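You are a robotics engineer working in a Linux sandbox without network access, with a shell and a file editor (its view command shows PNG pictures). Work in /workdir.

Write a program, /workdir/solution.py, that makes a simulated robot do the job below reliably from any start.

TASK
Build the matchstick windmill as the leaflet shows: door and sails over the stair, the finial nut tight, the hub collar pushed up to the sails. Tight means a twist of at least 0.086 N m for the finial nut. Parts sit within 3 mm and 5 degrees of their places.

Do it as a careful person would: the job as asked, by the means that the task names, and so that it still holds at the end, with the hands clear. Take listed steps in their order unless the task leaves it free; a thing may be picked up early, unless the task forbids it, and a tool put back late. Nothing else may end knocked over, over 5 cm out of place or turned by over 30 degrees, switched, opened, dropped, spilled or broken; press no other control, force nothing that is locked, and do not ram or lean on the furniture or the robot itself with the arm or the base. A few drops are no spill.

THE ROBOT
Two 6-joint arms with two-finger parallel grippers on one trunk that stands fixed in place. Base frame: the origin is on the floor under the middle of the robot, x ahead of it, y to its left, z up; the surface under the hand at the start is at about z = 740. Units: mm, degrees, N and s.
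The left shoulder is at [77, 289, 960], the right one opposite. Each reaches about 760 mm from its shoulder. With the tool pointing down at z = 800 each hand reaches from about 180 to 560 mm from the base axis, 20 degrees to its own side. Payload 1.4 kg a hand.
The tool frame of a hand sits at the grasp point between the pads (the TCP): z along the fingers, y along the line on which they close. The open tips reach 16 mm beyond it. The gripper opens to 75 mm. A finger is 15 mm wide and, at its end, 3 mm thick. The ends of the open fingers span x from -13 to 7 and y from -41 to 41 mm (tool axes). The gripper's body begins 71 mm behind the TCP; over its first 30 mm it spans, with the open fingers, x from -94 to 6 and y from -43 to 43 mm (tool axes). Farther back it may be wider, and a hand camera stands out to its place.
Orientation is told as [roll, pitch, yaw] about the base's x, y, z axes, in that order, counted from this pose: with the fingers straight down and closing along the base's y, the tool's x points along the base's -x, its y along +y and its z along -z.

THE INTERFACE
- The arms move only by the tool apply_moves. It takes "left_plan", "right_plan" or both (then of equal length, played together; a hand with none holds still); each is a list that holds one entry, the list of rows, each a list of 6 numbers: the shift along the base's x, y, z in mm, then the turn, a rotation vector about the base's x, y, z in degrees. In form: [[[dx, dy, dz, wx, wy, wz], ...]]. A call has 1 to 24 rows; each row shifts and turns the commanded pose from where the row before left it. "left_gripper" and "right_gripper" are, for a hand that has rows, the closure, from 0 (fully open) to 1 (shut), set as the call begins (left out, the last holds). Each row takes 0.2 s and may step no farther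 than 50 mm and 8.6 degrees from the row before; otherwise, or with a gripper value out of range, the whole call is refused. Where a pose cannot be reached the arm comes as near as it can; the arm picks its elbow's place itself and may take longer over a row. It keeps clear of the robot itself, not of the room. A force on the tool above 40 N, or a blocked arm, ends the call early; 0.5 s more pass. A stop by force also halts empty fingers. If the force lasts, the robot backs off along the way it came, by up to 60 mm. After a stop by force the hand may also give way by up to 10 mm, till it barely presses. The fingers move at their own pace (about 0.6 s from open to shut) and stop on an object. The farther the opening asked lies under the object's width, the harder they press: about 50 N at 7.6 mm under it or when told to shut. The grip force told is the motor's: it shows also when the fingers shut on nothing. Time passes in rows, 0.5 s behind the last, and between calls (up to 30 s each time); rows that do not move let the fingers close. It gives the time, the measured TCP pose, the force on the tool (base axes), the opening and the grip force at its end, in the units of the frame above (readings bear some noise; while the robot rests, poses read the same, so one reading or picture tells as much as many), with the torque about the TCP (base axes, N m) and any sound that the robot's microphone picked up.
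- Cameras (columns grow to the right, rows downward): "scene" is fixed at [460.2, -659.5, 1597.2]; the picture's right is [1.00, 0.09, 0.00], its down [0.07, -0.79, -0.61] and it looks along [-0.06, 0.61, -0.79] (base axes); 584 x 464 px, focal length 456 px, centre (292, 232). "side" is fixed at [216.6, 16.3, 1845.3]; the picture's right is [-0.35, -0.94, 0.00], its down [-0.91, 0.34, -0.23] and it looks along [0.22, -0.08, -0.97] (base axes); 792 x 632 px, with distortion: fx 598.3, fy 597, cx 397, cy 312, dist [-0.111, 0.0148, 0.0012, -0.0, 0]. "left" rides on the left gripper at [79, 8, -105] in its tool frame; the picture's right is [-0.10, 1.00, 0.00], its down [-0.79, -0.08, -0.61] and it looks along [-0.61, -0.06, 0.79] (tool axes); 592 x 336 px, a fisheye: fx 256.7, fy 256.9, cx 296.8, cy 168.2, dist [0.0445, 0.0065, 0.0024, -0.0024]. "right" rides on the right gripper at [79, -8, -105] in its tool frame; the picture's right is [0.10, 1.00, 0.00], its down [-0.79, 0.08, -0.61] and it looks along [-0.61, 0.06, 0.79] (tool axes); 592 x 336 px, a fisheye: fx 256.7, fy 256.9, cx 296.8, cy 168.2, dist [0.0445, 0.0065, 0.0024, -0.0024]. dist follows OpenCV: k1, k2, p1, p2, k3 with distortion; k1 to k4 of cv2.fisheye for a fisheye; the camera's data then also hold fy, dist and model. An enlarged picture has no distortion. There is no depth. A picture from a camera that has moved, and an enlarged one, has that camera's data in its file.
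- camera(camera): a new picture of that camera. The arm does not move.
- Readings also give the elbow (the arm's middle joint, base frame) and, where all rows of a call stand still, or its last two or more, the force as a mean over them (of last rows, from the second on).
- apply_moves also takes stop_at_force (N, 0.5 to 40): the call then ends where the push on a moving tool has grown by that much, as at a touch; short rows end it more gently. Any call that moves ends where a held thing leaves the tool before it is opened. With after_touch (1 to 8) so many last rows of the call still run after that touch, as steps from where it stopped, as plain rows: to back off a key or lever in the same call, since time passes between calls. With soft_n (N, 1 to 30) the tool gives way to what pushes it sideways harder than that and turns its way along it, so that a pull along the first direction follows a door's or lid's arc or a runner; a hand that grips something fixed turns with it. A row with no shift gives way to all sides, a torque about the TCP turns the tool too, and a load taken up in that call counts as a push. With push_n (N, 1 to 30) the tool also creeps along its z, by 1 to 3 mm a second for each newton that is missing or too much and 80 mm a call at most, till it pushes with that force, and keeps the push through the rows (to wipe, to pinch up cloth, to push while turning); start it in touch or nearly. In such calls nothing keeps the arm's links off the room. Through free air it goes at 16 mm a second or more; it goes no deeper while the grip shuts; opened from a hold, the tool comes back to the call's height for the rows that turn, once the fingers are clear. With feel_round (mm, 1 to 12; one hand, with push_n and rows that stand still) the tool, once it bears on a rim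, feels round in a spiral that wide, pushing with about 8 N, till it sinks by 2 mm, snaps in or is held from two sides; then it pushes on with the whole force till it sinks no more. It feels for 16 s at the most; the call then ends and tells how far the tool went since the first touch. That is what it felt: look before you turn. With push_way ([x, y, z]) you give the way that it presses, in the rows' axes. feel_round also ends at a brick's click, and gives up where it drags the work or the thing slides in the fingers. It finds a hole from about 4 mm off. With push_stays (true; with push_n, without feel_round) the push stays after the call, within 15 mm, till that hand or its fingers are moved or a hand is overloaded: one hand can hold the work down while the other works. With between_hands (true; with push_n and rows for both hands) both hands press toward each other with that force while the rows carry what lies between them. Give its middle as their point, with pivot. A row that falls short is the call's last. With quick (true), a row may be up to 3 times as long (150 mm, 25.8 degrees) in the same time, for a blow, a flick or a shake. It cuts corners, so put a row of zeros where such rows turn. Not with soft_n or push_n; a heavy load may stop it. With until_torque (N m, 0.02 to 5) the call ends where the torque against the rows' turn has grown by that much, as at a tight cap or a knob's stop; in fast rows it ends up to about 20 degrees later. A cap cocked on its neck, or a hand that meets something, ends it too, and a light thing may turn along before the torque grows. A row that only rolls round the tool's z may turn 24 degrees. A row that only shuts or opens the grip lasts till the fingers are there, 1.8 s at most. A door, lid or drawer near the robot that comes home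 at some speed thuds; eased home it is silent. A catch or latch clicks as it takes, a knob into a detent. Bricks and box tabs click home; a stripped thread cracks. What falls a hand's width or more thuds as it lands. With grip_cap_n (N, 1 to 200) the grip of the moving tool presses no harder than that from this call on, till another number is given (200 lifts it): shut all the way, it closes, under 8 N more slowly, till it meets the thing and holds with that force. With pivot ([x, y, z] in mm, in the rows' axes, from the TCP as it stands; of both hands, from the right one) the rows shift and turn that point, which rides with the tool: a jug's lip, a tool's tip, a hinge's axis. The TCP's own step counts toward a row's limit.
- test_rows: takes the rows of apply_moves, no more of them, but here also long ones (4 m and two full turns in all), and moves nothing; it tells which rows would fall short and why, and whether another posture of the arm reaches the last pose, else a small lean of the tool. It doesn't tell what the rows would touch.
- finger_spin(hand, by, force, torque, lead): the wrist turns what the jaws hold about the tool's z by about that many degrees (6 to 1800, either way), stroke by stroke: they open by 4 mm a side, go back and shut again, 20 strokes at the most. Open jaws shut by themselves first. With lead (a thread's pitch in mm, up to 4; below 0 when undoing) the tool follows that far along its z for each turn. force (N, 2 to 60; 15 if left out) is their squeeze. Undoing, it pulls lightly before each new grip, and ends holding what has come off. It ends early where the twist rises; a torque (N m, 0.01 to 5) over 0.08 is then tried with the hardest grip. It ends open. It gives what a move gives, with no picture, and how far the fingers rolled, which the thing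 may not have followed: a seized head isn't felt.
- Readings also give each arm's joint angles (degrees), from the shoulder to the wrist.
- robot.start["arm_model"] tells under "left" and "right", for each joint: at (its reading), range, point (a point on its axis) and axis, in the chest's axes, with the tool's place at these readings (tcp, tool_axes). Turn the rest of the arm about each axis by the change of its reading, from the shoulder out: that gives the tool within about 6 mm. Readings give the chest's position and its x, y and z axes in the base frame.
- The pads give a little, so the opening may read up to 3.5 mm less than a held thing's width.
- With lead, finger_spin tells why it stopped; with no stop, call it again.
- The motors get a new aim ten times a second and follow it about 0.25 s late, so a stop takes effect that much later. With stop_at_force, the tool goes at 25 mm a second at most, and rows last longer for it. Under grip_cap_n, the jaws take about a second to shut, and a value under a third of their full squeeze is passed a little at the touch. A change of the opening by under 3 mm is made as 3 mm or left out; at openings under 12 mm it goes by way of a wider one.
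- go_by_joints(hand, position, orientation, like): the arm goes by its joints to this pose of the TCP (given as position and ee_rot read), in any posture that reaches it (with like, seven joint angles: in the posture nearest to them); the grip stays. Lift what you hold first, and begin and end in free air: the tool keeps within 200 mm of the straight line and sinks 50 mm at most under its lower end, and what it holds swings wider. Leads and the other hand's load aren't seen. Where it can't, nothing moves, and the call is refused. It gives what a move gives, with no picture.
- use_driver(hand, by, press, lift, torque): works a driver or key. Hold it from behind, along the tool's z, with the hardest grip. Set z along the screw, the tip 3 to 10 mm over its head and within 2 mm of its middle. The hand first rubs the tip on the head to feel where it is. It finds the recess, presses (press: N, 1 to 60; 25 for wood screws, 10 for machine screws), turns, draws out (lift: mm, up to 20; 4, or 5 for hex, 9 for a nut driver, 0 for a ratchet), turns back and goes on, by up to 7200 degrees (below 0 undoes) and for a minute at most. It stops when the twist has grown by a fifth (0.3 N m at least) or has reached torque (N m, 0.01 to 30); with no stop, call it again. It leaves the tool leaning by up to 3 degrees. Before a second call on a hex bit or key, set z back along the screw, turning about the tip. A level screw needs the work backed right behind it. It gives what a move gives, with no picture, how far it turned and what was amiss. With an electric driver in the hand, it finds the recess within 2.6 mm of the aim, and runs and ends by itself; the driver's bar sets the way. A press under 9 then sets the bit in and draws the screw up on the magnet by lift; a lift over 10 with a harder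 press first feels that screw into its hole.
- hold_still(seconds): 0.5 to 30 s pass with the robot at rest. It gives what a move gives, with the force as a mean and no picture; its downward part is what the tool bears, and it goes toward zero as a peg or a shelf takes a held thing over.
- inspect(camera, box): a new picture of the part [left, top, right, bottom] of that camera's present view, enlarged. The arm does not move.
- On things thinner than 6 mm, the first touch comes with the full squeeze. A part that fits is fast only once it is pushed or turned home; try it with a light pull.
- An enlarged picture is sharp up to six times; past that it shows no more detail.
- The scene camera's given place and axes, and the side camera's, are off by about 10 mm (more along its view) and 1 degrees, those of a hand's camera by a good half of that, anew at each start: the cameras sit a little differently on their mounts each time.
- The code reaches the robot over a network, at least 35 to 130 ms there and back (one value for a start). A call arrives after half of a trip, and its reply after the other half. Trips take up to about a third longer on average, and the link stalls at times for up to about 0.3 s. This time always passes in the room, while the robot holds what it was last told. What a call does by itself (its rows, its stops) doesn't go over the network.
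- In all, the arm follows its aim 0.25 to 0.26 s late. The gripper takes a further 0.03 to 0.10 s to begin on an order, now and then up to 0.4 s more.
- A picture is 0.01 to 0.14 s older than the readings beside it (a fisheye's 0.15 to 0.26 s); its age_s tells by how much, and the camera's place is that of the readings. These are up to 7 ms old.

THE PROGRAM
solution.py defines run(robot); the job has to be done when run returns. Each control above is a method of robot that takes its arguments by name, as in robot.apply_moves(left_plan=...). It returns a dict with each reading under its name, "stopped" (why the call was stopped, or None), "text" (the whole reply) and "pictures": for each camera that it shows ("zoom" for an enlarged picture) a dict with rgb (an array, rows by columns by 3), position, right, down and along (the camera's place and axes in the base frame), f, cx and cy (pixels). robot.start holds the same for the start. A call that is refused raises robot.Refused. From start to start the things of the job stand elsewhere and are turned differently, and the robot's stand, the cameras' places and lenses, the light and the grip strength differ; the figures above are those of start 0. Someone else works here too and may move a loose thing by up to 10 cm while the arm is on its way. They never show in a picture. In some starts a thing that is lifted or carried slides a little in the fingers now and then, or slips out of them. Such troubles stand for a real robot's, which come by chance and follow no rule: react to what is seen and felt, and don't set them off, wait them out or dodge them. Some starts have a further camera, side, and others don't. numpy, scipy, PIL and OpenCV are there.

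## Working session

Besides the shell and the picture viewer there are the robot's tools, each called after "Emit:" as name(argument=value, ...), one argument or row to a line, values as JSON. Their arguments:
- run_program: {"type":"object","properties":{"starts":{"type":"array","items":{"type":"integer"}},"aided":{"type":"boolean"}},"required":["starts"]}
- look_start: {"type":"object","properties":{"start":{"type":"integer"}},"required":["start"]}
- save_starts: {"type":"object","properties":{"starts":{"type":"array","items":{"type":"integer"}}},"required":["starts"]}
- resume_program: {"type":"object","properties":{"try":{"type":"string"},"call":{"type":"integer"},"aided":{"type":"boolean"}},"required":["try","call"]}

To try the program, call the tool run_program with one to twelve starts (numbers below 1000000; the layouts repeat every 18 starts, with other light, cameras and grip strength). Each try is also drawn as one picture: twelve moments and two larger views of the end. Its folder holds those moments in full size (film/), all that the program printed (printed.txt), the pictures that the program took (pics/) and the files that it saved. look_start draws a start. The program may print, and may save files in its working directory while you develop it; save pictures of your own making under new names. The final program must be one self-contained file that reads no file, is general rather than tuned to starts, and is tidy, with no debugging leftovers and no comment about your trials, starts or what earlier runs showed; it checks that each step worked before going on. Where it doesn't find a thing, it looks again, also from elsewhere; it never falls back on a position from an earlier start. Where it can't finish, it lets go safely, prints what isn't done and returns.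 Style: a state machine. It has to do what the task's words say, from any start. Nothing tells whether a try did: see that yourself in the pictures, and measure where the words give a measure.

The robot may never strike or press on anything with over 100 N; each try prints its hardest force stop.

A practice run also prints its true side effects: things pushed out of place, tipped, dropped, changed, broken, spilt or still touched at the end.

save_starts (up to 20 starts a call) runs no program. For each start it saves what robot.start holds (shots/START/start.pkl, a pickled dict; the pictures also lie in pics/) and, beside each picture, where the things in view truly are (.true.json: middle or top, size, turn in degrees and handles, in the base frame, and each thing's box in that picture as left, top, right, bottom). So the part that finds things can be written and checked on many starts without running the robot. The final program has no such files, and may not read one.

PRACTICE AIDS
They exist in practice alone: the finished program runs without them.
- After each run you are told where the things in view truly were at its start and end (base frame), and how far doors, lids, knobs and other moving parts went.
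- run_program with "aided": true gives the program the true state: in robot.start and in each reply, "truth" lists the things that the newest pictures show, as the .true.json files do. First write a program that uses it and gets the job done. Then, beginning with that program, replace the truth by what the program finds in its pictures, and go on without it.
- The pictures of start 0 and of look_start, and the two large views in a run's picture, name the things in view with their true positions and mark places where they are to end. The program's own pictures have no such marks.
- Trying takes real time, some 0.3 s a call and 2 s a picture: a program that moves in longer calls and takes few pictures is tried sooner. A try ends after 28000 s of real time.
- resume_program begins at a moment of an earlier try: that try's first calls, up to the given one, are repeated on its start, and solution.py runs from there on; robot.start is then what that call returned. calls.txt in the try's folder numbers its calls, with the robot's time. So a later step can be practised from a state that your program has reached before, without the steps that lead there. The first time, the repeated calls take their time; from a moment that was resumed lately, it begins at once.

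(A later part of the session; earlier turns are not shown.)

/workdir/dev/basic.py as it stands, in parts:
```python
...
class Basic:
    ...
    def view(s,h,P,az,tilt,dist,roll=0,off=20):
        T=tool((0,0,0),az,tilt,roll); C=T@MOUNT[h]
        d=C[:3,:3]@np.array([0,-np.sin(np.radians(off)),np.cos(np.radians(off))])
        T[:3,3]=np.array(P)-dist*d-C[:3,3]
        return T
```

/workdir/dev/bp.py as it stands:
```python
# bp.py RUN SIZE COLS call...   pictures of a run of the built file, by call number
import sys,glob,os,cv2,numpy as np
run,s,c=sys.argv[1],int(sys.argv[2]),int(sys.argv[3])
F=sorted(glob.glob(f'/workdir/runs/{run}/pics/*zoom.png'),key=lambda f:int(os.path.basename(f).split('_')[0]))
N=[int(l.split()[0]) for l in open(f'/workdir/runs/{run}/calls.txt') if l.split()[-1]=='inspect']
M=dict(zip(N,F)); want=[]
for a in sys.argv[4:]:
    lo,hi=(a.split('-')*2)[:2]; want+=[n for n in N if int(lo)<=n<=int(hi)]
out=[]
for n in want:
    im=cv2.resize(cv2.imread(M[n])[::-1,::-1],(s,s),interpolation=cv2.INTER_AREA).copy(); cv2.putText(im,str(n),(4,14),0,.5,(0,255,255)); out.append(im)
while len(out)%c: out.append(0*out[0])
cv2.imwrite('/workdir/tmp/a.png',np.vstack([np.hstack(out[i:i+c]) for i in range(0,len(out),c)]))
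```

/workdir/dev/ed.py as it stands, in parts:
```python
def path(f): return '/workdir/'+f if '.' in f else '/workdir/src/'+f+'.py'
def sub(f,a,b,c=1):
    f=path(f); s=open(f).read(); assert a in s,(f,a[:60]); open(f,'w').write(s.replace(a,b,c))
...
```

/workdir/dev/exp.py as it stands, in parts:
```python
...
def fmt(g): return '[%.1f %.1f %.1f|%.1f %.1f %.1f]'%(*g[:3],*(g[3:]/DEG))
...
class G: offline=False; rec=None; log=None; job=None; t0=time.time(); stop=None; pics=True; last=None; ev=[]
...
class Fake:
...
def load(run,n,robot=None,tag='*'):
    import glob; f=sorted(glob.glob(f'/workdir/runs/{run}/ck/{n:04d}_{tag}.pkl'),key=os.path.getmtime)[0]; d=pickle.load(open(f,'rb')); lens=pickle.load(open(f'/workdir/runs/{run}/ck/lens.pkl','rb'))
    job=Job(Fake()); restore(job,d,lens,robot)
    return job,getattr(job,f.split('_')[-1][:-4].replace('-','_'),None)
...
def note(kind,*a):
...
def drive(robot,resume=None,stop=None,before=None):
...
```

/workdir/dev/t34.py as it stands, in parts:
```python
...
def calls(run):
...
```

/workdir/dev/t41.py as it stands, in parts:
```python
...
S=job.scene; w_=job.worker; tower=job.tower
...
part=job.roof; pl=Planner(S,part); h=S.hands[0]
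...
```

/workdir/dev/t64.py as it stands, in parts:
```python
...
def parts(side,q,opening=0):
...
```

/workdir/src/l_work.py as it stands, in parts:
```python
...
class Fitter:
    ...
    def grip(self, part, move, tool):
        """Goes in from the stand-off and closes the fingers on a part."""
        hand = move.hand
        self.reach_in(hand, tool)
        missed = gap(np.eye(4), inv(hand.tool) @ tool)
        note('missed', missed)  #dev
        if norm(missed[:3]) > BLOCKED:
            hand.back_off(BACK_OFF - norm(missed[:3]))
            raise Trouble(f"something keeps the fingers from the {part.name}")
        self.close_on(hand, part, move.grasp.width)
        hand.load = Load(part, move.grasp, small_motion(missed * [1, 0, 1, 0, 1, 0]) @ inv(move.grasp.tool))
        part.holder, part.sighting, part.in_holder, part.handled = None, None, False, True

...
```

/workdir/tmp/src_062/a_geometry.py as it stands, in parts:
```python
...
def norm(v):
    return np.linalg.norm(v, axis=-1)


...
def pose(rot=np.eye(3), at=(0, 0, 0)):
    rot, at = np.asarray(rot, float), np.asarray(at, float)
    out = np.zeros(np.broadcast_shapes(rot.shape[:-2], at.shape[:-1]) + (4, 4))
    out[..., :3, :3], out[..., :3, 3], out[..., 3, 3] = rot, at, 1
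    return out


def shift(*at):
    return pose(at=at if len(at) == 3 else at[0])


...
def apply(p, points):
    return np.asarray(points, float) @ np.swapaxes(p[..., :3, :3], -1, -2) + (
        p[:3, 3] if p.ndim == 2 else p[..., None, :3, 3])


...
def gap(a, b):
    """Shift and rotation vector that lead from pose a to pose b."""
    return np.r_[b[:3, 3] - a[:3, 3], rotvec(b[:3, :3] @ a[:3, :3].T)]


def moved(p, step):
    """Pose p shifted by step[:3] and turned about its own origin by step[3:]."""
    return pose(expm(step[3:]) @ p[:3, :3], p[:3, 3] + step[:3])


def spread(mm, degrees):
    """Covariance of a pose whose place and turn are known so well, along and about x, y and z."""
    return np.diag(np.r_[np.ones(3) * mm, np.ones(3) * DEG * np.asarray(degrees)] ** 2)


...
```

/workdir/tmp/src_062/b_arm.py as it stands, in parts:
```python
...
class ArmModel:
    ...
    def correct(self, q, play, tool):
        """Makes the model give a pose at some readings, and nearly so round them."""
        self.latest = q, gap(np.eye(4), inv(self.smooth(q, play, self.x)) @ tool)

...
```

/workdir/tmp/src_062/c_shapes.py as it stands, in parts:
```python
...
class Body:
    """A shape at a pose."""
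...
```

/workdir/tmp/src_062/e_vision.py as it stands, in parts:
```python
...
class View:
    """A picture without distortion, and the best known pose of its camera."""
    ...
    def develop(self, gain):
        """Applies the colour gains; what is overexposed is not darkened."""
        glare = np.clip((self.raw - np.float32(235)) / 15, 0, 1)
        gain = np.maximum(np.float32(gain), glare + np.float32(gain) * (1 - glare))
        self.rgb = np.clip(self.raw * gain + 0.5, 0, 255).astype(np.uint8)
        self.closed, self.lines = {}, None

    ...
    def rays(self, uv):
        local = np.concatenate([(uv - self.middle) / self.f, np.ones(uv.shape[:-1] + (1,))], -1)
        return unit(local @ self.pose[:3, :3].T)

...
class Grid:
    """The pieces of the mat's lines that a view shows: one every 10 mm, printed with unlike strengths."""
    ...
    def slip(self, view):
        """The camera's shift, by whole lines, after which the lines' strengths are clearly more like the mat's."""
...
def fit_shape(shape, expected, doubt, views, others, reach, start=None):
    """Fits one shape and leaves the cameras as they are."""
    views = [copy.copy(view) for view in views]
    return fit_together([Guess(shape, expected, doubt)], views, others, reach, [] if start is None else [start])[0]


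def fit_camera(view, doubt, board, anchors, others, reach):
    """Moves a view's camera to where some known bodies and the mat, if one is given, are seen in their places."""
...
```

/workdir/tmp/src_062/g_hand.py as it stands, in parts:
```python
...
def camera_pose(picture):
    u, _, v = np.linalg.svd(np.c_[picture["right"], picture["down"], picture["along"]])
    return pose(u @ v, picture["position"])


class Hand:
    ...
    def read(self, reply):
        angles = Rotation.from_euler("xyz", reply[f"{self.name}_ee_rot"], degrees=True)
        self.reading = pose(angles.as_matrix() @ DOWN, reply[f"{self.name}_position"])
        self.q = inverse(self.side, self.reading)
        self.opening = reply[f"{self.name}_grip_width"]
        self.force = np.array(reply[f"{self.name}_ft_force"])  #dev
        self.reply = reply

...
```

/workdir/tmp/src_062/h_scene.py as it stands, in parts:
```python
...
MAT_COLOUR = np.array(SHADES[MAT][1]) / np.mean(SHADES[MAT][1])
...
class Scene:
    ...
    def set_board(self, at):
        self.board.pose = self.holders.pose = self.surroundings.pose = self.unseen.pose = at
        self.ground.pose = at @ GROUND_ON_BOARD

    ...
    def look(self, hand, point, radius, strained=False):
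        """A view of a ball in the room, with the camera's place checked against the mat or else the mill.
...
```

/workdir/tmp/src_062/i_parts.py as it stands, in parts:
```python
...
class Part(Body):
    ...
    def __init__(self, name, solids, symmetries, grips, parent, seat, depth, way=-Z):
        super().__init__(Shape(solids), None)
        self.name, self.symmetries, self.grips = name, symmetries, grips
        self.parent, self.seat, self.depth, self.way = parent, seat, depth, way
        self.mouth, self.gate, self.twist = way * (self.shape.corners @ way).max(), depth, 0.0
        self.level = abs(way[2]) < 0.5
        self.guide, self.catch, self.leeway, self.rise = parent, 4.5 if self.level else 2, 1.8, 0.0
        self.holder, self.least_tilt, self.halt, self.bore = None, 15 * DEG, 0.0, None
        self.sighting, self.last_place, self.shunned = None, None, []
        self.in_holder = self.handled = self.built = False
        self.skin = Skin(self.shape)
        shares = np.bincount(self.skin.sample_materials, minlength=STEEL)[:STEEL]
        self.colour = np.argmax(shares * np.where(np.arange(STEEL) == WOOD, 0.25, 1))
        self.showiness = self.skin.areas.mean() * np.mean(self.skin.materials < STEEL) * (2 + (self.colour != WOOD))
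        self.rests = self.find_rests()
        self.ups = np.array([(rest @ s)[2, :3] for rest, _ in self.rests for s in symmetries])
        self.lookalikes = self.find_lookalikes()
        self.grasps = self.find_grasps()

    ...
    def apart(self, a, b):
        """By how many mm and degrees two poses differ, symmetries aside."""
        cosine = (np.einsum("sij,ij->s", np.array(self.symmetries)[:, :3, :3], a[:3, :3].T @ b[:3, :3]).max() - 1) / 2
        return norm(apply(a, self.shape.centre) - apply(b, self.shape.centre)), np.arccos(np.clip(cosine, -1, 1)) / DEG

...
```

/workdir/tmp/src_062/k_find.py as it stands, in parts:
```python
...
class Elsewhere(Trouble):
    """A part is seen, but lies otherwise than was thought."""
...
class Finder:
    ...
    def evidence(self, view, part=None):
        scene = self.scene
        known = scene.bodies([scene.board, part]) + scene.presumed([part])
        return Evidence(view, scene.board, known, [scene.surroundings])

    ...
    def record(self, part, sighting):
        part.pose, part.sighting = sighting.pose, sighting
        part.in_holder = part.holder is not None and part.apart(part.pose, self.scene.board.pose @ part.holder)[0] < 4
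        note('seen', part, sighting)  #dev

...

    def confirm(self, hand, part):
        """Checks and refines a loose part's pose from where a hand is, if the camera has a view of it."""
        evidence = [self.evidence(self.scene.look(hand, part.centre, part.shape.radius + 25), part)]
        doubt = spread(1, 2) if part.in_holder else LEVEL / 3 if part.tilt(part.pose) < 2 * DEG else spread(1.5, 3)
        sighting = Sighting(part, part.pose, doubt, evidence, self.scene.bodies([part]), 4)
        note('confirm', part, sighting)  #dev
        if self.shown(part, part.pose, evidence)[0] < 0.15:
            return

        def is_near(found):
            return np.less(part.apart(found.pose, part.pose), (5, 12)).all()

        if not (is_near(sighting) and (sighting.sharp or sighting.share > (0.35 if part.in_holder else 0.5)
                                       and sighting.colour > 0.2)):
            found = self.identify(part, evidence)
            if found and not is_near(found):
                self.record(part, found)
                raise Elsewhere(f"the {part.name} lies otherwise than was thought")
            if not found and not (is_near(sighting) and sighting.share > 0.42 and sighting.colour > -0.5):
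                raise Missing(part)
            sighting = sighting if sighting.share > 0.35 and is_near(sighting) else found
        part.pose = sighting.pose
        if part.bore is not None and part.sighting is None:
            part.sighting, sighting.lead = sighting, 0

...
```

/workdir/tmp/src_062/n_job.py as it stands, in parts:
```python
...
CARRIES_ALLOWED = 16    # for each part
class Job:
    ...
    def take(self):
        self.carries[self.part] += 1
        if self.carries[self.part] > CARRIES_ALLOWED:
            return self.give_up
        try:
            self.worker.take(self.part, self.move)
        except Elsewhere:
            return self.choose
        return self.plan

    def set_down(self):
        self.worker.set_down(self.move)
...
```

View /workdir/tmp/a.png

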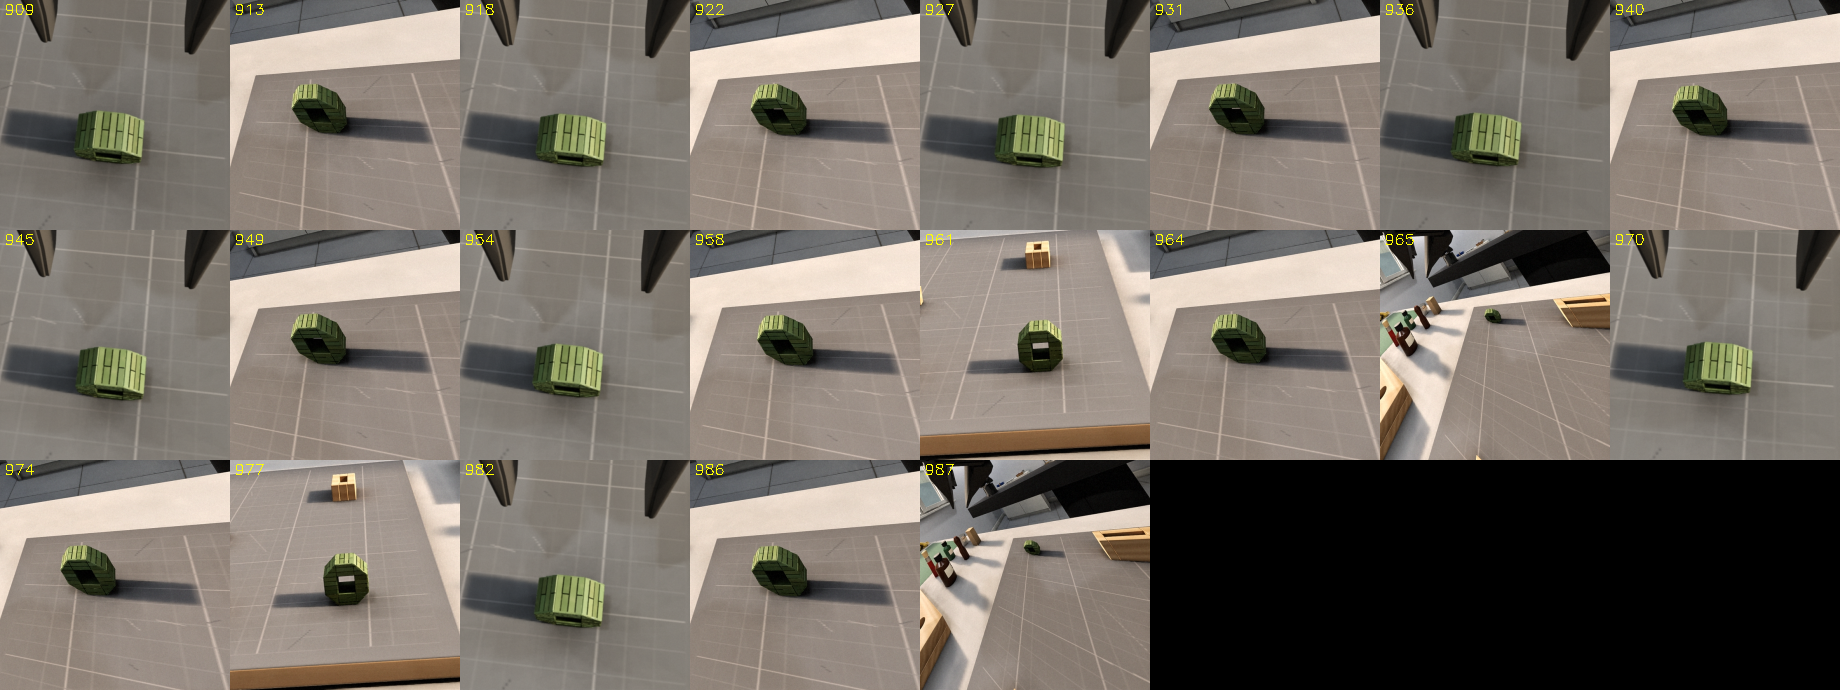

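```bash
cd /workdir/dev; export OMP_NUM_THREADS=1 OPENBLAS_NUM_THREADS=1; cat > t75.py <<'E'
from exp import *
import glob,json
run='063_start137'
F=sorted(glob.glob(f'/workdir/runs/{run}/pics/*zoom.png'),key=lambda f:int(os.path.basename(f).split('_')[0]))
N=[int(l.split()[0]) for l in open(f'/workdir/runs/{run}/calls.txt') if l.split()[-1]=='inspect']
M=dict(zip(N,F))
job=Job(Fake()); S=job.scene; G.job=None; S.set_board(shift(474,230,752)); C=job.collar
true=shift(374,-140,763)@shift(-C.shape.centre)
def view_of(n):
    p=json.load(open(M[n][:-4]+'.json')); p['rgb']=cv2.imread(M[n])[...,::-1].copy()
    v=View(p,camera_pose(p),np.eye(4),np.array([374,-140,763.]),np.ones(3),[])
    h=type('h',(),dict(gain=np.ones(3),balanced=0))(); rgb=p['rgb'].reshape(-1,3)+1.; seen=np.median(rgb/rgb.mean(1,keepdims=True),0)
    v.develop(MAT_COLOUR/seen*seen.mean()); return v
def centre_on_collar(v):
    r,g,b=np.moveaxis(cv2.GaussianBlur(np.float32(v.rgb),(0,0),2),2,0); m=(g>1.08*np.maximum(r,b)+2)
    uv=np.argwhere(m)[:,::-1].mean(0); c=np.array([374,-140,763.]); ray=v.rays(uv[None])[0]
    d=(c-v.pose[:3,3])@ray; v.pose=shift(c-(v.pose[:3,3]+d*ray))@v.pose
for n in map(int,sys.argv[1:]):
    v=view_of(n); read=v.pose; centre_on_collar(v)
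    col=Body(C.shape,true)
    f=fit_camera(v,spread(8,2.5),None,[col],[],4); f=fit_camera(v,spread(5,1.5),S.board,[col],[],2)
    base=v.pose; print(n,'read',read[:3,3],'fit-read',fmt(gap(read,base)),'%.2f/%d'%(f.share,f.count),'collar %.2f'%fit_shape(C.shape,true,spread(.3,.5),[v],[],1.5).share, 'turned45 %.2f'%fit_shape(C.shape,true@C.lookalikes[0],spread(.3,.5),[v],[],1.5).share)
    for dx,dy in ((0,0),(10,0),(-10,0),(0,10),(0,-10),(0,20),(0,-20)):
        v.pose=shift(dx,dy,0)@base; f=fit_camera(v,spread(1,.3),S.board,[],[Body(C.shape,shift(dx,dy,0)@true)],1.5)
        g=Grid(v,S.board,[Body(C.shape,shift(dx,dy,0)@true)]); s=g.slip(v)
        print('   ',(dx,dy),'%.2f/%d'%(f.share,f.count),'slip',s,[(a,int(k),np.round(l,2).tolist()) for a,k,l in getattr(g,'likeness',[])])
        if n!=int(sys.argv[1]): break
E
python3 t75.py 909 913 961 982 986; awk '$NF=="inspect"{printf "%s ",$1}' ../runs/063_start137/calls.txt | tr ' ' '\n' | tail -46 | head -24 | tr '\n' ' '
```

```text
909 read [ 333.7 -149.8  928.1] fit-read [2.1 1.2 0.9|-1.0 1.6 -1.8] 0.73/93 collar 0.85 turned45 0.84
    (0, 0) 0.62/38 slip [0. 0. 0.] []
    (10, 0) 0.65/40 slip [0. 0. 0.] []
    (-10, 0) 0.65/40 slip [0. 0. 0.] []
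    (0, 10) 0.63/43 slip [0. 0. 0.] []
    (0, -10) 0.65/36 slip [0. 0. 0.] []
    (0, 20) 0.62/38 slip [0. 0. 0.] []
    (0, -20) 0.70/31 slip [0. 0. 0.] []
913 read [536.8 -93.3 924.7] fit-read [-7.3 24.0 -20.6|4.9 4.6 1.6] 0.36/59 collar 0.06 turned45 0.06
    (0, 0) 0.65/47 slip [0. 0. 0.] []
961 read [ 119.  -166.9  905.6] fit-read [4.6 11.4 -12.2|4.8 0.5 1.1] 0.80/290 collar 0.93 turned45 0.86
    (0, 0) 0.78/214 slip [0. 0. 0.] [(0, 136, [-0.07, -0.07, 0.57, -0.21, -0.13]), (1, 140, [-0.59, 0.12, 0.97, 0.26, -0.34])]
982 read [ 334.4 -149.3  928.7] fit-read [1.8 0.8 0.6|-1.0 1.5 -1.8] 0.74/96 collar 0.86 turned45 0.83
    (0, 0) 0.63/39 slip [0. 0. 0.] []
986 read [540.5 -90.2 921.9] fit-read [1.5 23.5 -21.7|5.2 4.8 1.5] 0.80/129 collar 0.92 turned45 0.77
    (0, 0) 0.72/58 slip [0. 0. 0.] [(1, 41, [-0.49, 0.08, 0.92, 0.33, -0.25])]
817 821 822 827 828 832 837 838 842 847 848 852 855 858 859 864 868 873 877 882 886 891 895 900 
```

```bash
cd /workdir; cat src/b_arm.py | sed -n '/^class ArmModel/,$p'
```

```text
class ArmModel:
    """Where the tool truly is for given readings, learnt from the pictures of its camera.

    The unknowns are the stand's offset, the joints' offsets, their give under load, their
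    backlash and the tool's offset. play tells, from -1 to 1, to which side each backlash is taken up.
    """

    BACKLASH = np.radians([0.12, 0.1, 0.08, 0.4, 0.28, 0.3])
    USUAL = np.r_[np.zeros(12), np.radians([0.0, 0.03, 0.0, 0.7, 2.0, 1.0]), BACKLASH, np.zeros(6)]
    SPREAD = np.r_[30, 30, 8, np.radians([1.2, 1.2, 3, 1, 1, 1.5, 2.5, 2.5, 2.5]),
                   np.radians([0.01, 0.1, 0.2, 1.0, 1.5, 1.5]), BACKLASH / 2, 2, 2, 2, [0.8 * DEG] * 3]
    SCATTER = spread(0.5, 0.13)

    def __init__(self, side):
        self.side, self.x = side, self.USUAL.copy()
        self.doubt = np.diag(self.SPREAD ** 2)
        self.sightings = []
        self.latest = np.zeros(6), np.zeros(6)

    def ends(self, x):
        base = shift(shoulder(self.side))
        return base @ small_motion(x[..., :6]) @ inv(base), small_motion(x[..., 24:])

    def bend(self, q, play, x):
        return x[..., 6:12] + x[..., 12:18] * weight_torques(self.side, q) - x[..., 18:24] * play

    def smooth(self, q, play, x):
        stand, offset = self.ends(x)
        return stand @ forward(self.side, q + self.bend(q, play, x)) @ offset

    def nearby(self, q):
        """What the smooth model missed in the latest picture, fading with the distance from it."""
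        seen_at, missed = self.latest
        return small_motion(missed * np.exp(-(norm(q - seen_at)[..., None] / (30 * DEG)) ** 2))

    def true(self, q, play=0.0):
        return self.smooth(q, play, self.x) @ self.nearby(q)

    def joints(self, tool, play=0.0, rounds=2):
        """The joint readings at which the tool truly has the given poses."""
        stand, offset = self.ends(self.x)
        q = inverse(self.side, inv(stand) @ tool @ inv(offset)) - self.x[6:12]
        for _ in range(rounds):
            bent = inverse(self.side, inv(stand) @ tool @ inv(offset @ self.nearby(q)))
            q = bent - self.bend(q, play, self.x)
        return q

    def slopes(self, q, play):
        steps = np.diag(self.SPREAD) * 1e-3
        changed = self.smooth(q[:, None], play[:, None], self.x + steps)
        return np.swapaxes(gaps(self.smooth(q, play, self.x)[:, None], changed), 1, 2) / steps.sum(0)

    def uncertainty(self, q, play):
        slopes = self.slopes(q[None], play[None])[0]
        return slopes @ self.doubt @ slopes.T + self.SCATTER

    def learn(self, q, play, tool, doubt):
        """Takes in that the tool was seen at a pose, with the given covariance."""
        self.sightings.append((q, play, tool, np.linalg.inv(doubt + self.SCATTER)))
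        qs, plays, tools, weights = (np.array(a) for a in zip(*self.sightings[-80:]))
        for step in range(3):
            slopes, misses = self.slopes(qs, plays), gaps(self.smooth(qs, plays, self.x), tools)
            trust = 1 / (1 + np.einsum("ni,nij,nj->n", misses, weights, misses) / 30)
            trust[-1] = trust[-1] if step else 1
            weighted = np.swapaxes(slopes, 1, 2) @ (weights * trust[:, None, None])
            self.doubt = np.linalg.inv((weighted @ slopes).sum(0) + np.diag(self.SPREAD ** -2))
            pull = (weighted @ misses[..., None]).sum(0)[:, 0]
            self.x += self.doubt @ (pull - (self.x - self.USUAL) / self.SPREAD ** 2)
        modelled = self.smooth(q, play, self.x)
        self.correct(q, play, moved(modelled, self.SCATTER @ weights[-1] @ gap(modelled, tool)))

    def correct(self, q, play, tool):
        """Makes the model give a pose at some readings, and nearly so round them."""
        self.latest = q, gap(np.eye(4), inv(self.smooth(q, play, self.x)) @ tool)

    def strayed(self, q):
        """By how many degrees the joints have turned since the latest picture that checked them."""
        return norm(q - self.latest[0]) / DEG
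```

```bash
cd /workdir/dev; export OMP_NUM_THREADS=1 OPENBLAS_NUM_THREADS=1; python3 bp.py 063_start137 300 6 832-882; python3 - <<'E'
import glob,json,os,numpy as np
run='063_start137'
F=sorted(glob.glob(f'/workdir/runs/{run}/pics/*zoom.png'),key=lambda f:int(os.path.basename(f).split('_')[0]))
N=[int(l.split()[0]) for l in open(f'/workdir/runs/{run}/calls.txt') if l.split()[-1]=='inspect']
for n,f in zip(N,F):
    if 830<n<883:
        p=json.load(open(f[:-4]+'.json')); print(n,np.round(p['position']),np.round(p['along'],2),round(p['f']))
E
grep -n "^BACK_OFF" ../src/*.py; sed -n '/^class Move/,$p' ../src/j_plan.py | grep -n -i "shun" 
```

```text
832 [530. -94. 909.] [-0.73 -0.68  0.04] 756
837 [ 337. -148.  928.] [ 0.5   0.11 -0.86] 1267
838 [ 337. -148.  928.] [ 0.5   0.11 -0.86] 138
842 [531. -96. 920.] [-0.73 -0.68  0.04] 724
847 [ 338. -147.  929.] [ 0.5   0.1  -0.86] 1263
848 [ 338. -147.  929.] [ 0.5   0.1  -0.86] 363
852 [535. -93. 913.] [-0.73 -0.68  0.04] 747
855 [ 117. -170.  907.] [ 0.99  0.03 -0.14] 1347
858 [541. -91. 922.] [-0.73 -0.69  0.03] 753
859 [541. -91. 922.] [-0.73 -0.69  0.03] 227
864 [ 334. -149.  928.] [ 0.49  0.1  -0.86] 1266
868 [536. -92. 921.] [-0.73 -0.69  0.04] 738
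873 [ 334. -147.  928.] [ 0.49  0.11 -0.87] 1264
877 [536. -93. 917.] [-0.73 -0.69  0.04] 734
882 [ 333. -150.  928.] [ 0.49  0.11 -0.86] 1267
../src/j_plan.py:7:BACK_OFF = 42.0         # how far along the fingers a hand stands off before and after a grasp
189:        for hand, grasp, tool in self.part.shunned:
```

View /workdir/tmp/a.png

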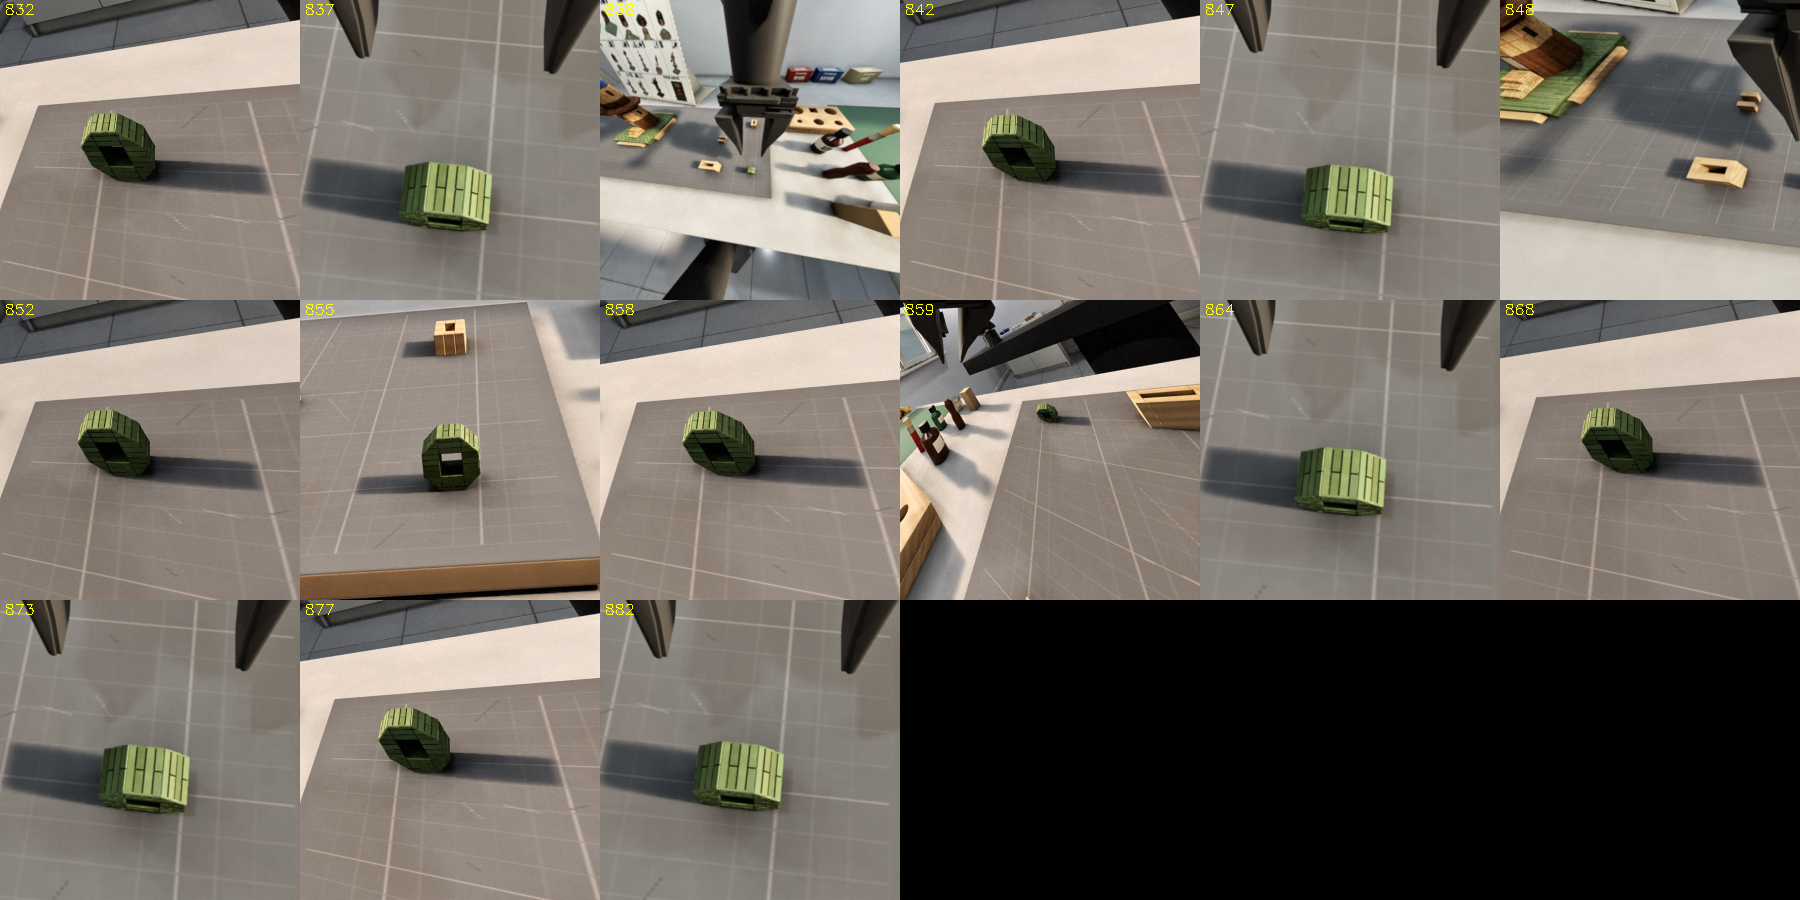

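```bash
cd /workdir/dev; export OMP_NUM_THREADS=1 OPENBLAS_NUM_THREADS=1; sed -n 184,196p ../src/j_plan.py; python3 - <<'E'
from ed import *
sub('k_find','''            if found and not is_near(found):
                self.record(part, found)
                raise Elsewhere(f"the {part.name} lies otherwise than was thought")
''','''            if found and not is_near(found):
                return self.reconcile(hand, part, found)
''')
sub('k_find','''    def confirm(self, hand, part):''','''    def reconcile(self, hand, part, found):
        """Deals with a part that a hand's camera shows away from its known pose.

        The first time, the part is taken to have moved. If other views have put it back since, it is the hand
        that is not where it was thought to be.
        """
        off, doubted = part.centre - apply(found.pose, part.shape.centre), part.doubted
        if doubted is None or norm(off) > 25 or np.greater(part.apart(doubted, part.pose), (4, 10)).any():
            part.doubted = part.pose
            self.record(part, found)
            raise Elsewhere(f"the {part.name} lies otherwise than was thought")
        note('reconciled', off)  #dev
        part.doubted = None
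        hand.model.correct(hand.q, hand.play, shift(off) @ found.evidence[0].view.tool)

    def confirm(self, hand, part):''')
sub('i_parts',"self.sighting, self.last_place, self.shunned = None, None, []","self.sighting, self.doubted, self.last_place, self.shunned = None, None, None, []")
sub('l_work',"part.holder, part.sighting, part.in_holder, part.handled = None, None, False, True","part.holder, part.sighting, part.doubted, part.in_holder, part.handled = None, None, None, False, True")
sub('n_job','''        except Elsewhere:
            return self.choose
''','''        except Elsewhere:
            if self.carries[self.part] > CARRIES_ALLOWED / 4:
                raise
            return self.choose
''')
E
grep -n "Elsewhere" ../src/*.py; ls ../runs/061_start99/ck | head -8; grep -n -E "^[0-9]+ == (locate|take)" ../runs/061_start99/log.txt | head -4
cat > ../solution.py <<'E'
import sys; sys.path.insert(0,'/workdir/dev')
from exp import *
def before(job):
    S=job.scene; look=S.look; confirm=job.finder.confirm
    def wrong_look(hand,*a,**k):
        v=look(hand,*a,**k); v.pose=shift(8,-6,0)@v.pose; v.screens[0].pose=v.tool
        hand.model.correct(hand.q,hand.play,v.tool); return v
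    def wrong_confirm(hand,part):
        S.look=wrong_look
        try: return confirm(hand,part)
        finally: S.look=look
    job.finder.confirm=wrong_confirm
def run(robot):
    drive(robot,resume=('061_start99',int(open('/workdir/tmp/n').read()),),before=before,stop=lambda j,n: j.parts[1].built or len(G.ev)>5)
E
```

```text
            if cost < least:
                cost += Planner(scene, other).cost_of(Planner.to_mat) / 2
            if cost < least:
                best, least = other, cost
        if least == np.inf and near and Planner(scene, part, near).cost_of(Planner.to_seat) < least:
            movable = [other for other in near if Planner(scene, other).cost_of(Planner.to_mat) < least]
            best = min(movable, key=lambda other: norm(other.centre - part.centre), default=None)
        return best

    def in_place(self, motions):
        """A grasp by which the part can be given some motions where it is."""
        place = Place(self.part.pose, motions)
        return self.plan([place], [place], 0)
../src/k_find.py:21:class Elsewhere(Trouble):
../src/k_find.py:382:            raise Elsewhere(f"the {part.name} lies otherwise than was thought")
../src/l_work.py:95:        with contextlib.suppress(Elsewhere, Missing):
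../src/n_job.py:114:        except Elsewhere:
0000_calibrate.pkl
0024_survey.pkl
0050_locate.pkl
0050_make-room.pkl
0050_plan.pkl
0050_take.pkl
0060_plan.pkl
0060_present.pkl
15:50 == locate stair 143s
19:50 == take stair 143s
42:77 == locate door tier 197s
46:77 == take door tier 197s
```

```bash
cd /workdir && echo 50 > tmp/n && cat solution.py | head -60 && ls runs | tail -15 && diff -r tmp/src_062 src
```

```text
import sys; sys.path.insert(0,'/workdir/dev')
from exp import *
def before(job):
    S=job.scene; look=S.look; confirm=job.finder.confirm
    def wrong_look(hand,*a,**k):
        v=look(hand,*a,**k); v.pose=shift(8,-6,0)@v.pose; v.screens[0].pose=v.tool
        hand.model.correct(hand.q,hand.play,v.tool); return v
    def wrong_confirm(hand,part):
        S.look=wrong_look
        try: return confirm(hand,part)
        finally: S.look=look
    job.finder.confirm=wrong_confirm
def run(robot):
    drive(robot,resume=('061_start99',int(open('/workdir/tmp/n').read()),),before=before,stop=lambda j,n: j.parts[1].built or len(G.ev)>5)
062_start125
062_start126
062_start127
062_start128
062_start129
063_start130
063_start131
063_start132
063_start133
063_start134
063_start135
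063_start136
063_start137
063_start138
063_start139
diff -r tmp/src_062/i_parts.py src/i_parts.py
85c85
<         self.sighting, self.last_place, self.shunned = None, None, []
---
>         self.sighting, self.doubted, self.last_place, self.shunned = None, None, None, []
diff -r tmp/src_062/k_find.py src/k_find.py
371a372,386
>     def reconcile(self, hand, part, found):
>         """Deals with a part that a hand's camera shows away from its known pose.
> 
>         The first time, the part is taken to have moved. If other views have put it back since, it is the hand
>         that is not where it was thought to be.
>         """
>         off, doubted = part.centre - apply(found.pose, part.shape.centre), part.doubted
>         if doubted is None or norm(off) > 25 or np.greater(part.apart(doubted, part.pose), (4, 10)).any():
>             part.doubted = part.pose
>             self.record(part, found)
>             raise Elsewhere(f"the {part.name} lies otherwise than was thought")
>         note('reconciled', off)  #dev
>         part.doubted = None
>         hand.model.correct(hand.q, hand.play, shift(off) @ found.evidence[0].view.tool)
> 
388,389c403
<                 self.record(part, found)
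<                 raise Elsewhere(f"the {part.name} lies otherwise than was thought")
---
>                 return self.reconcile(hand, part, found)
diff -r tmp/src_062/l_work.py src/l_work.py
50c50
<         part.holder, part.sighting, part.in_holder, part.handled = None, None, False, True
---
>         part.holder, part.sighting, part.doubted, part.in_holder, part.handled = None, None, None, False, True
diff -r tmp/src_062/n_job.py src/n_job.py
114a115,116
>             if self.carries[self.part] > CARRIES_ALLOWED / 4:
>                 raise
```

Emit:
resume_program(
  try="061_start99",
  call=50,
)

```text
start 99: the program ran to its end; ended at 214 s after 85 calls; force stops 0; side effects: none; picture: runs/064_start99/film.png
truly, at the start (base frame, mm): door tier middle [572.0, 264.0, 772.0], turned -95.0 degrees; wide tier middle [349.0, 492.0, 772.0], turned 97.0 degrees; mill gallery middle [572.0, 448.0, 766.0], turned -14.0 degrees; medium tier middle [442.0, 549.0, 772.0], turned -89.0 degrees; narrow tier middle [368.0, 343.0, 772.0], turned 170.0 degrees; door stair middle [494.0, 430.0, 758.0], turned 172.0 degrees; mill head middle [613.0, -209.0, 781.0], turned -179.0 degrees; mill roof middle [467.0, -81.0, 763.0], turned 69.0 degrees; tail vane middle [543.0, -235.0, 778.0], turned -90.0 degrees; wind shaft middle [400.0, -10.0, 760.0], turned -90.0 degrees; sail arm middle [398.0, 19.0, 764.0], turned 176.0 degrees; sail arm middle [374.0, -145.0, 818.0], turned -174.0 degrees; hub collar middle [374.0, -240.0, 763.0], turned -90.0 degrees; finial nut middle [595.0, 95.0, 761.0], turned -141.0 degrees; windmill kit board middle [474.0, 130.0, 759.0], turned -90.0 degrees; mill ground middle [489.0, 130.0, 763.0], turned -90.0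 degrees
truly, at the end (base frame, mm): door tier middle [499.0, 130.0, 784.0], turned -90.0 degrees; wide tier middle [349.0, 492.0, 772.0], turned 97.0 degrees; mill gallery middle [572.0, 448.0, 766.0], turned -14.0 degrees; medium tier middle [442.0, 549.0, 772.0], turned -89.0 degrees; narrow tier middle [368.0, 343.0, 772.0], turned 170.0 degrees; door stair middle [451.0, 130.0, 770.0], turned -90.0 degrees; mill head middle [613.0, -209.0, 781.0], turned -179.0 degrees; mill roof middle [467.0, -81.0, 763.0], turned 69.0 degrees; tail vane middle [543.0, -235.0, 778.0], turned -90.0 degrees; wind shaft middle [400.0, -10.0, 760.0], turned -90.0 degrees; sail arm middle [398.0, 19.0, 764.0], turned 176.0 degrees; sail arm middle [374.0, -145.0, 818.0], turned -175.0 degrees; hub collar middle [374.0, -240.0, 763.0], turned -90.0 degrees; finial nut middle [597.0, 92.0, 760.0], turned -51.0 degrees; mill ground middle [489.0, 130.0, 763.0], turned -90.0 degrees; windmill kit board middle [474.0, 130.0, 759.0], turned -90.0 degrees
stopped at accept door tier
calls 135 178s
```

```bash
cd /workdir && grep -n "reconciled\|lies otherwise\|Elsewhere" runs/064_start99/log.txt | head -20; tail -30 runs/064_start99/log.txt | cut -c1-200; sed -n 365,415p src/k_find.py; sed -n 95,130p src/n_job.py
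```

```text
104 == make_room door tier 126s
104 == plan door tier 127s
104  plan L cost 1.7 w 58 open 74 74 lean 30 q [ 24.  39. 100.  14. 102.  16.]
104 == take door tier 127s
108  confirm [-1.7 0.1 -0.0|-0.0 0.0 0.1] s0.86 c2.2 cam 0.75/64
110  missed [2.9 -0.6 1.1|0.1 0.3 0.1]
111  closed 57.4 58
113  slip [-10.  10.   0.]
113  load [2.5 -0.1 1.8|0.1 -0.7 -0.1] s0.64 c1.5 n1 cam 0.85/92
113 == plan door tier 137s
113  plan L cost 0.0 w 58 open None 74 lean 30 q [ 24.  39.  99.  15. 101.  16.]
113 == present door tier 137s
118  joint own [0.2 0.3 1.4|-0.0 -0.1 0.1] 0.67 par [-0.0 0.0 -0.0|-0.0 0.0 -0.0] 0.86 hand [-0.3 0.3 0.2|-0.0 0.0 0.0] 0.72 0.8
118  load [0.6 0.2 1.4|-0.1 -0.1 0.1] s0.66 c1.7 n1 cam 0.96/154 0.81/168
118  joint own [-0.0 0.3 -0.0|0.0 0.0 0.1] 0.65 par [-0.0 0.0 -0.0|0.0 0.0 -0.0] 0.85 hand [-0.4 0.3 0.2|-0.0 0.0 0.0] 0.73 0.8
118   rel [-5.6 3.9 4.6|0.0 1.4 0.4]
118 == join door tier 150s
121  joint own [-0.4 0.1 -0.2|0.2 0.2 -0.1] 0.65 par [-0.1 0.0 -0.0|-0.0 0.0 0.0] 0.85 hand [-0.2 0.1 -0.1|-0.0 0.0 0.0] 0.66 0.9
121   rel [-1.2 2.0 2.9|0.0 0.6 0.0]
126  peck 7.0 [-1.9  0.7  0.9]
128  joint own [-0.2 0.1 0.1|0.1 -0.3 -0.0] 0.67 par [-0.1 0.0 0.0|-0.0 0.0 0.0] 0.82 hand [0.2 -0.8 0.1|0.0 -0.1 -0.2] 0.72 0.9
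128   rel* [-0.3 -0.4 -6.8|-0.2 0.6 -0.2]
128  entered 6.8 0.4
131  joint own [-0.3 0.0 0.0|-0.1 -0.1 0.1] 0.64 par [0.0 0.0 -0.0|-0.0 0.0 0.0] 0.83 hand [0.1 0.2 -0.3|0.1 -0.0 -0.0] 0.72 0.9
131   rel* [0.4 0.3 -11.0|-0.2 -0.1 0.0]
131  push -0.0 [-0.3  0.5  2.7]
131 == let_go door tier 172s
135  joint own [0.4 0.2 0.1|-0.1 0.0 0.0] 0.80 par [0.0 0.0 0.0|-0.0 0.0 0.0] 0.86 0.9
135  seat 0.1 aside 0.4 abs [0.3 0.2 0.1|-0.1 0.0 -0.0]
135 == accept door tier 178s
                    self.record(part, sighting)
                elif missed:
                    raise Missing(part)
                else:
                    missed = True
                    self.scene.poor_eyes.append(new.view.pose[:3, 3])

    def reconcile(self, hand, part, found):
        """Deals with a part that a hand's camera shows away from its known pose.

        The first time, the part is taken to have moved. If other views have put it back since, it is the hand
        that is not where it was thought to be.
        """
        off, doubted = part.centre - apply(found.pose, part.shape.centre), part.doubted
        if doubted is None or norm(off) > 25 or np.greater(part.apart(doubted, part.pose), (4, 10)).any():
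            part.doubted = part.pose
            self.record(part, found)
            raise Elsewhere(f"the {part.name} lies otherwise than was thought")
        note('reconciled', off)  #dev
        part.doubted = None
        hand.model.correct(hand.q, hand.play, shift(off) @ found.evidence[0].view.tool)

    def confirm(self, hand, part):
        """Checks and refines a loose part's pose from where a hand is, if the camera has a view of it."""
        evidence = [self.evidence(self.scene.look(hand, part.centre, part.shape.radius + 25), part)]
        doubt = spread(1, 2) if part.in_holder else LEVEL / 3 if part.tilt(part.pose) < 2 * DEG else spread(1.5, 3)
        sighting = Sighting(part, part.pose, doubt, evidence, self.scene.bodies([part]), 4)
        note('confirm', part, sighting)  #dev
        if self.shown(part, part.pose, evidence)[0] < 0.15:
            return

        def is_near(found):
            return np.less(part.apart(found.pose, part.pose), (5, 12)).all()

        if not (is_near(sighting) and (sighting.sharp or sighting.share > (0.35 if part.in_holder else 0.5)
                                       and sighting.colour > 0.2)):
            found = self.identify(part, evidence)
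            if found and not is_near(found):
                return self.reconcile(hand, part, found)
            if not found and not (is_near(sighting) and sighting.share > 0.42 and sighting.colour > -0.5):
                raise Missing(part)
            sighting = sighting if sighting.share > 0.35 and is_near(sighting) else found
        part.pose = sighting.pose
        if part.bore is not None and part.sighting is None:
            part.sighting, sighting.lead = sighting, 0

    def sight_load(self, hand, views, thorough=False):
        """Finds how a part sits in a hand, also after it has slid or turned between the pads."""
        part, tool = hand.load.part, views[0].tool
        evidence, others = [self.evidence(view, part) for view in views], self.scene.bodies([part])
        doubt = oriented(spread([2.5, 0.5, 2.5], [1.2, 5, 1.2]), tool)
        """Plans the next carry: toward the seat, or aside for a part whose turn has not come."""
        planner = Planner(self.scene, self.part)
        try:
            self.move = planner.to_seat() if self.part is self.scene.next_part() else planner.to_mat()
        except NoWay:
            if not planner.holder:
                self.part.forget()
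            raise
        note('plan', planner, self.move)  #dev
        if not self.move.hand.load:
            return self.take
        return self.present if self.move.final else self.set_down

    def take(self):
        self.carries[self.part] += 1
        if self.carries[self.part] > CARRIES_ALLOWED:
            return self.give_up
        try:
            self.worker.take(self.part, self.move)
        except Elsewhere:
            if self.carries[self.part] > CARRIES_ALLOWED / 4:
                raise
            return self.choose
        return self.plan

    def set_down(self):
        self.worker.set_down(self.move)
        return self.choose

    def present(self):
        hand = self.move.hand
        meant = self.worker.present(self.move)
        mm, degrees = self.part.apart(meant, hand.load.pose)
        return self.join if mm < 3 and degrees < 8 else self.plan

    def join(self):
```

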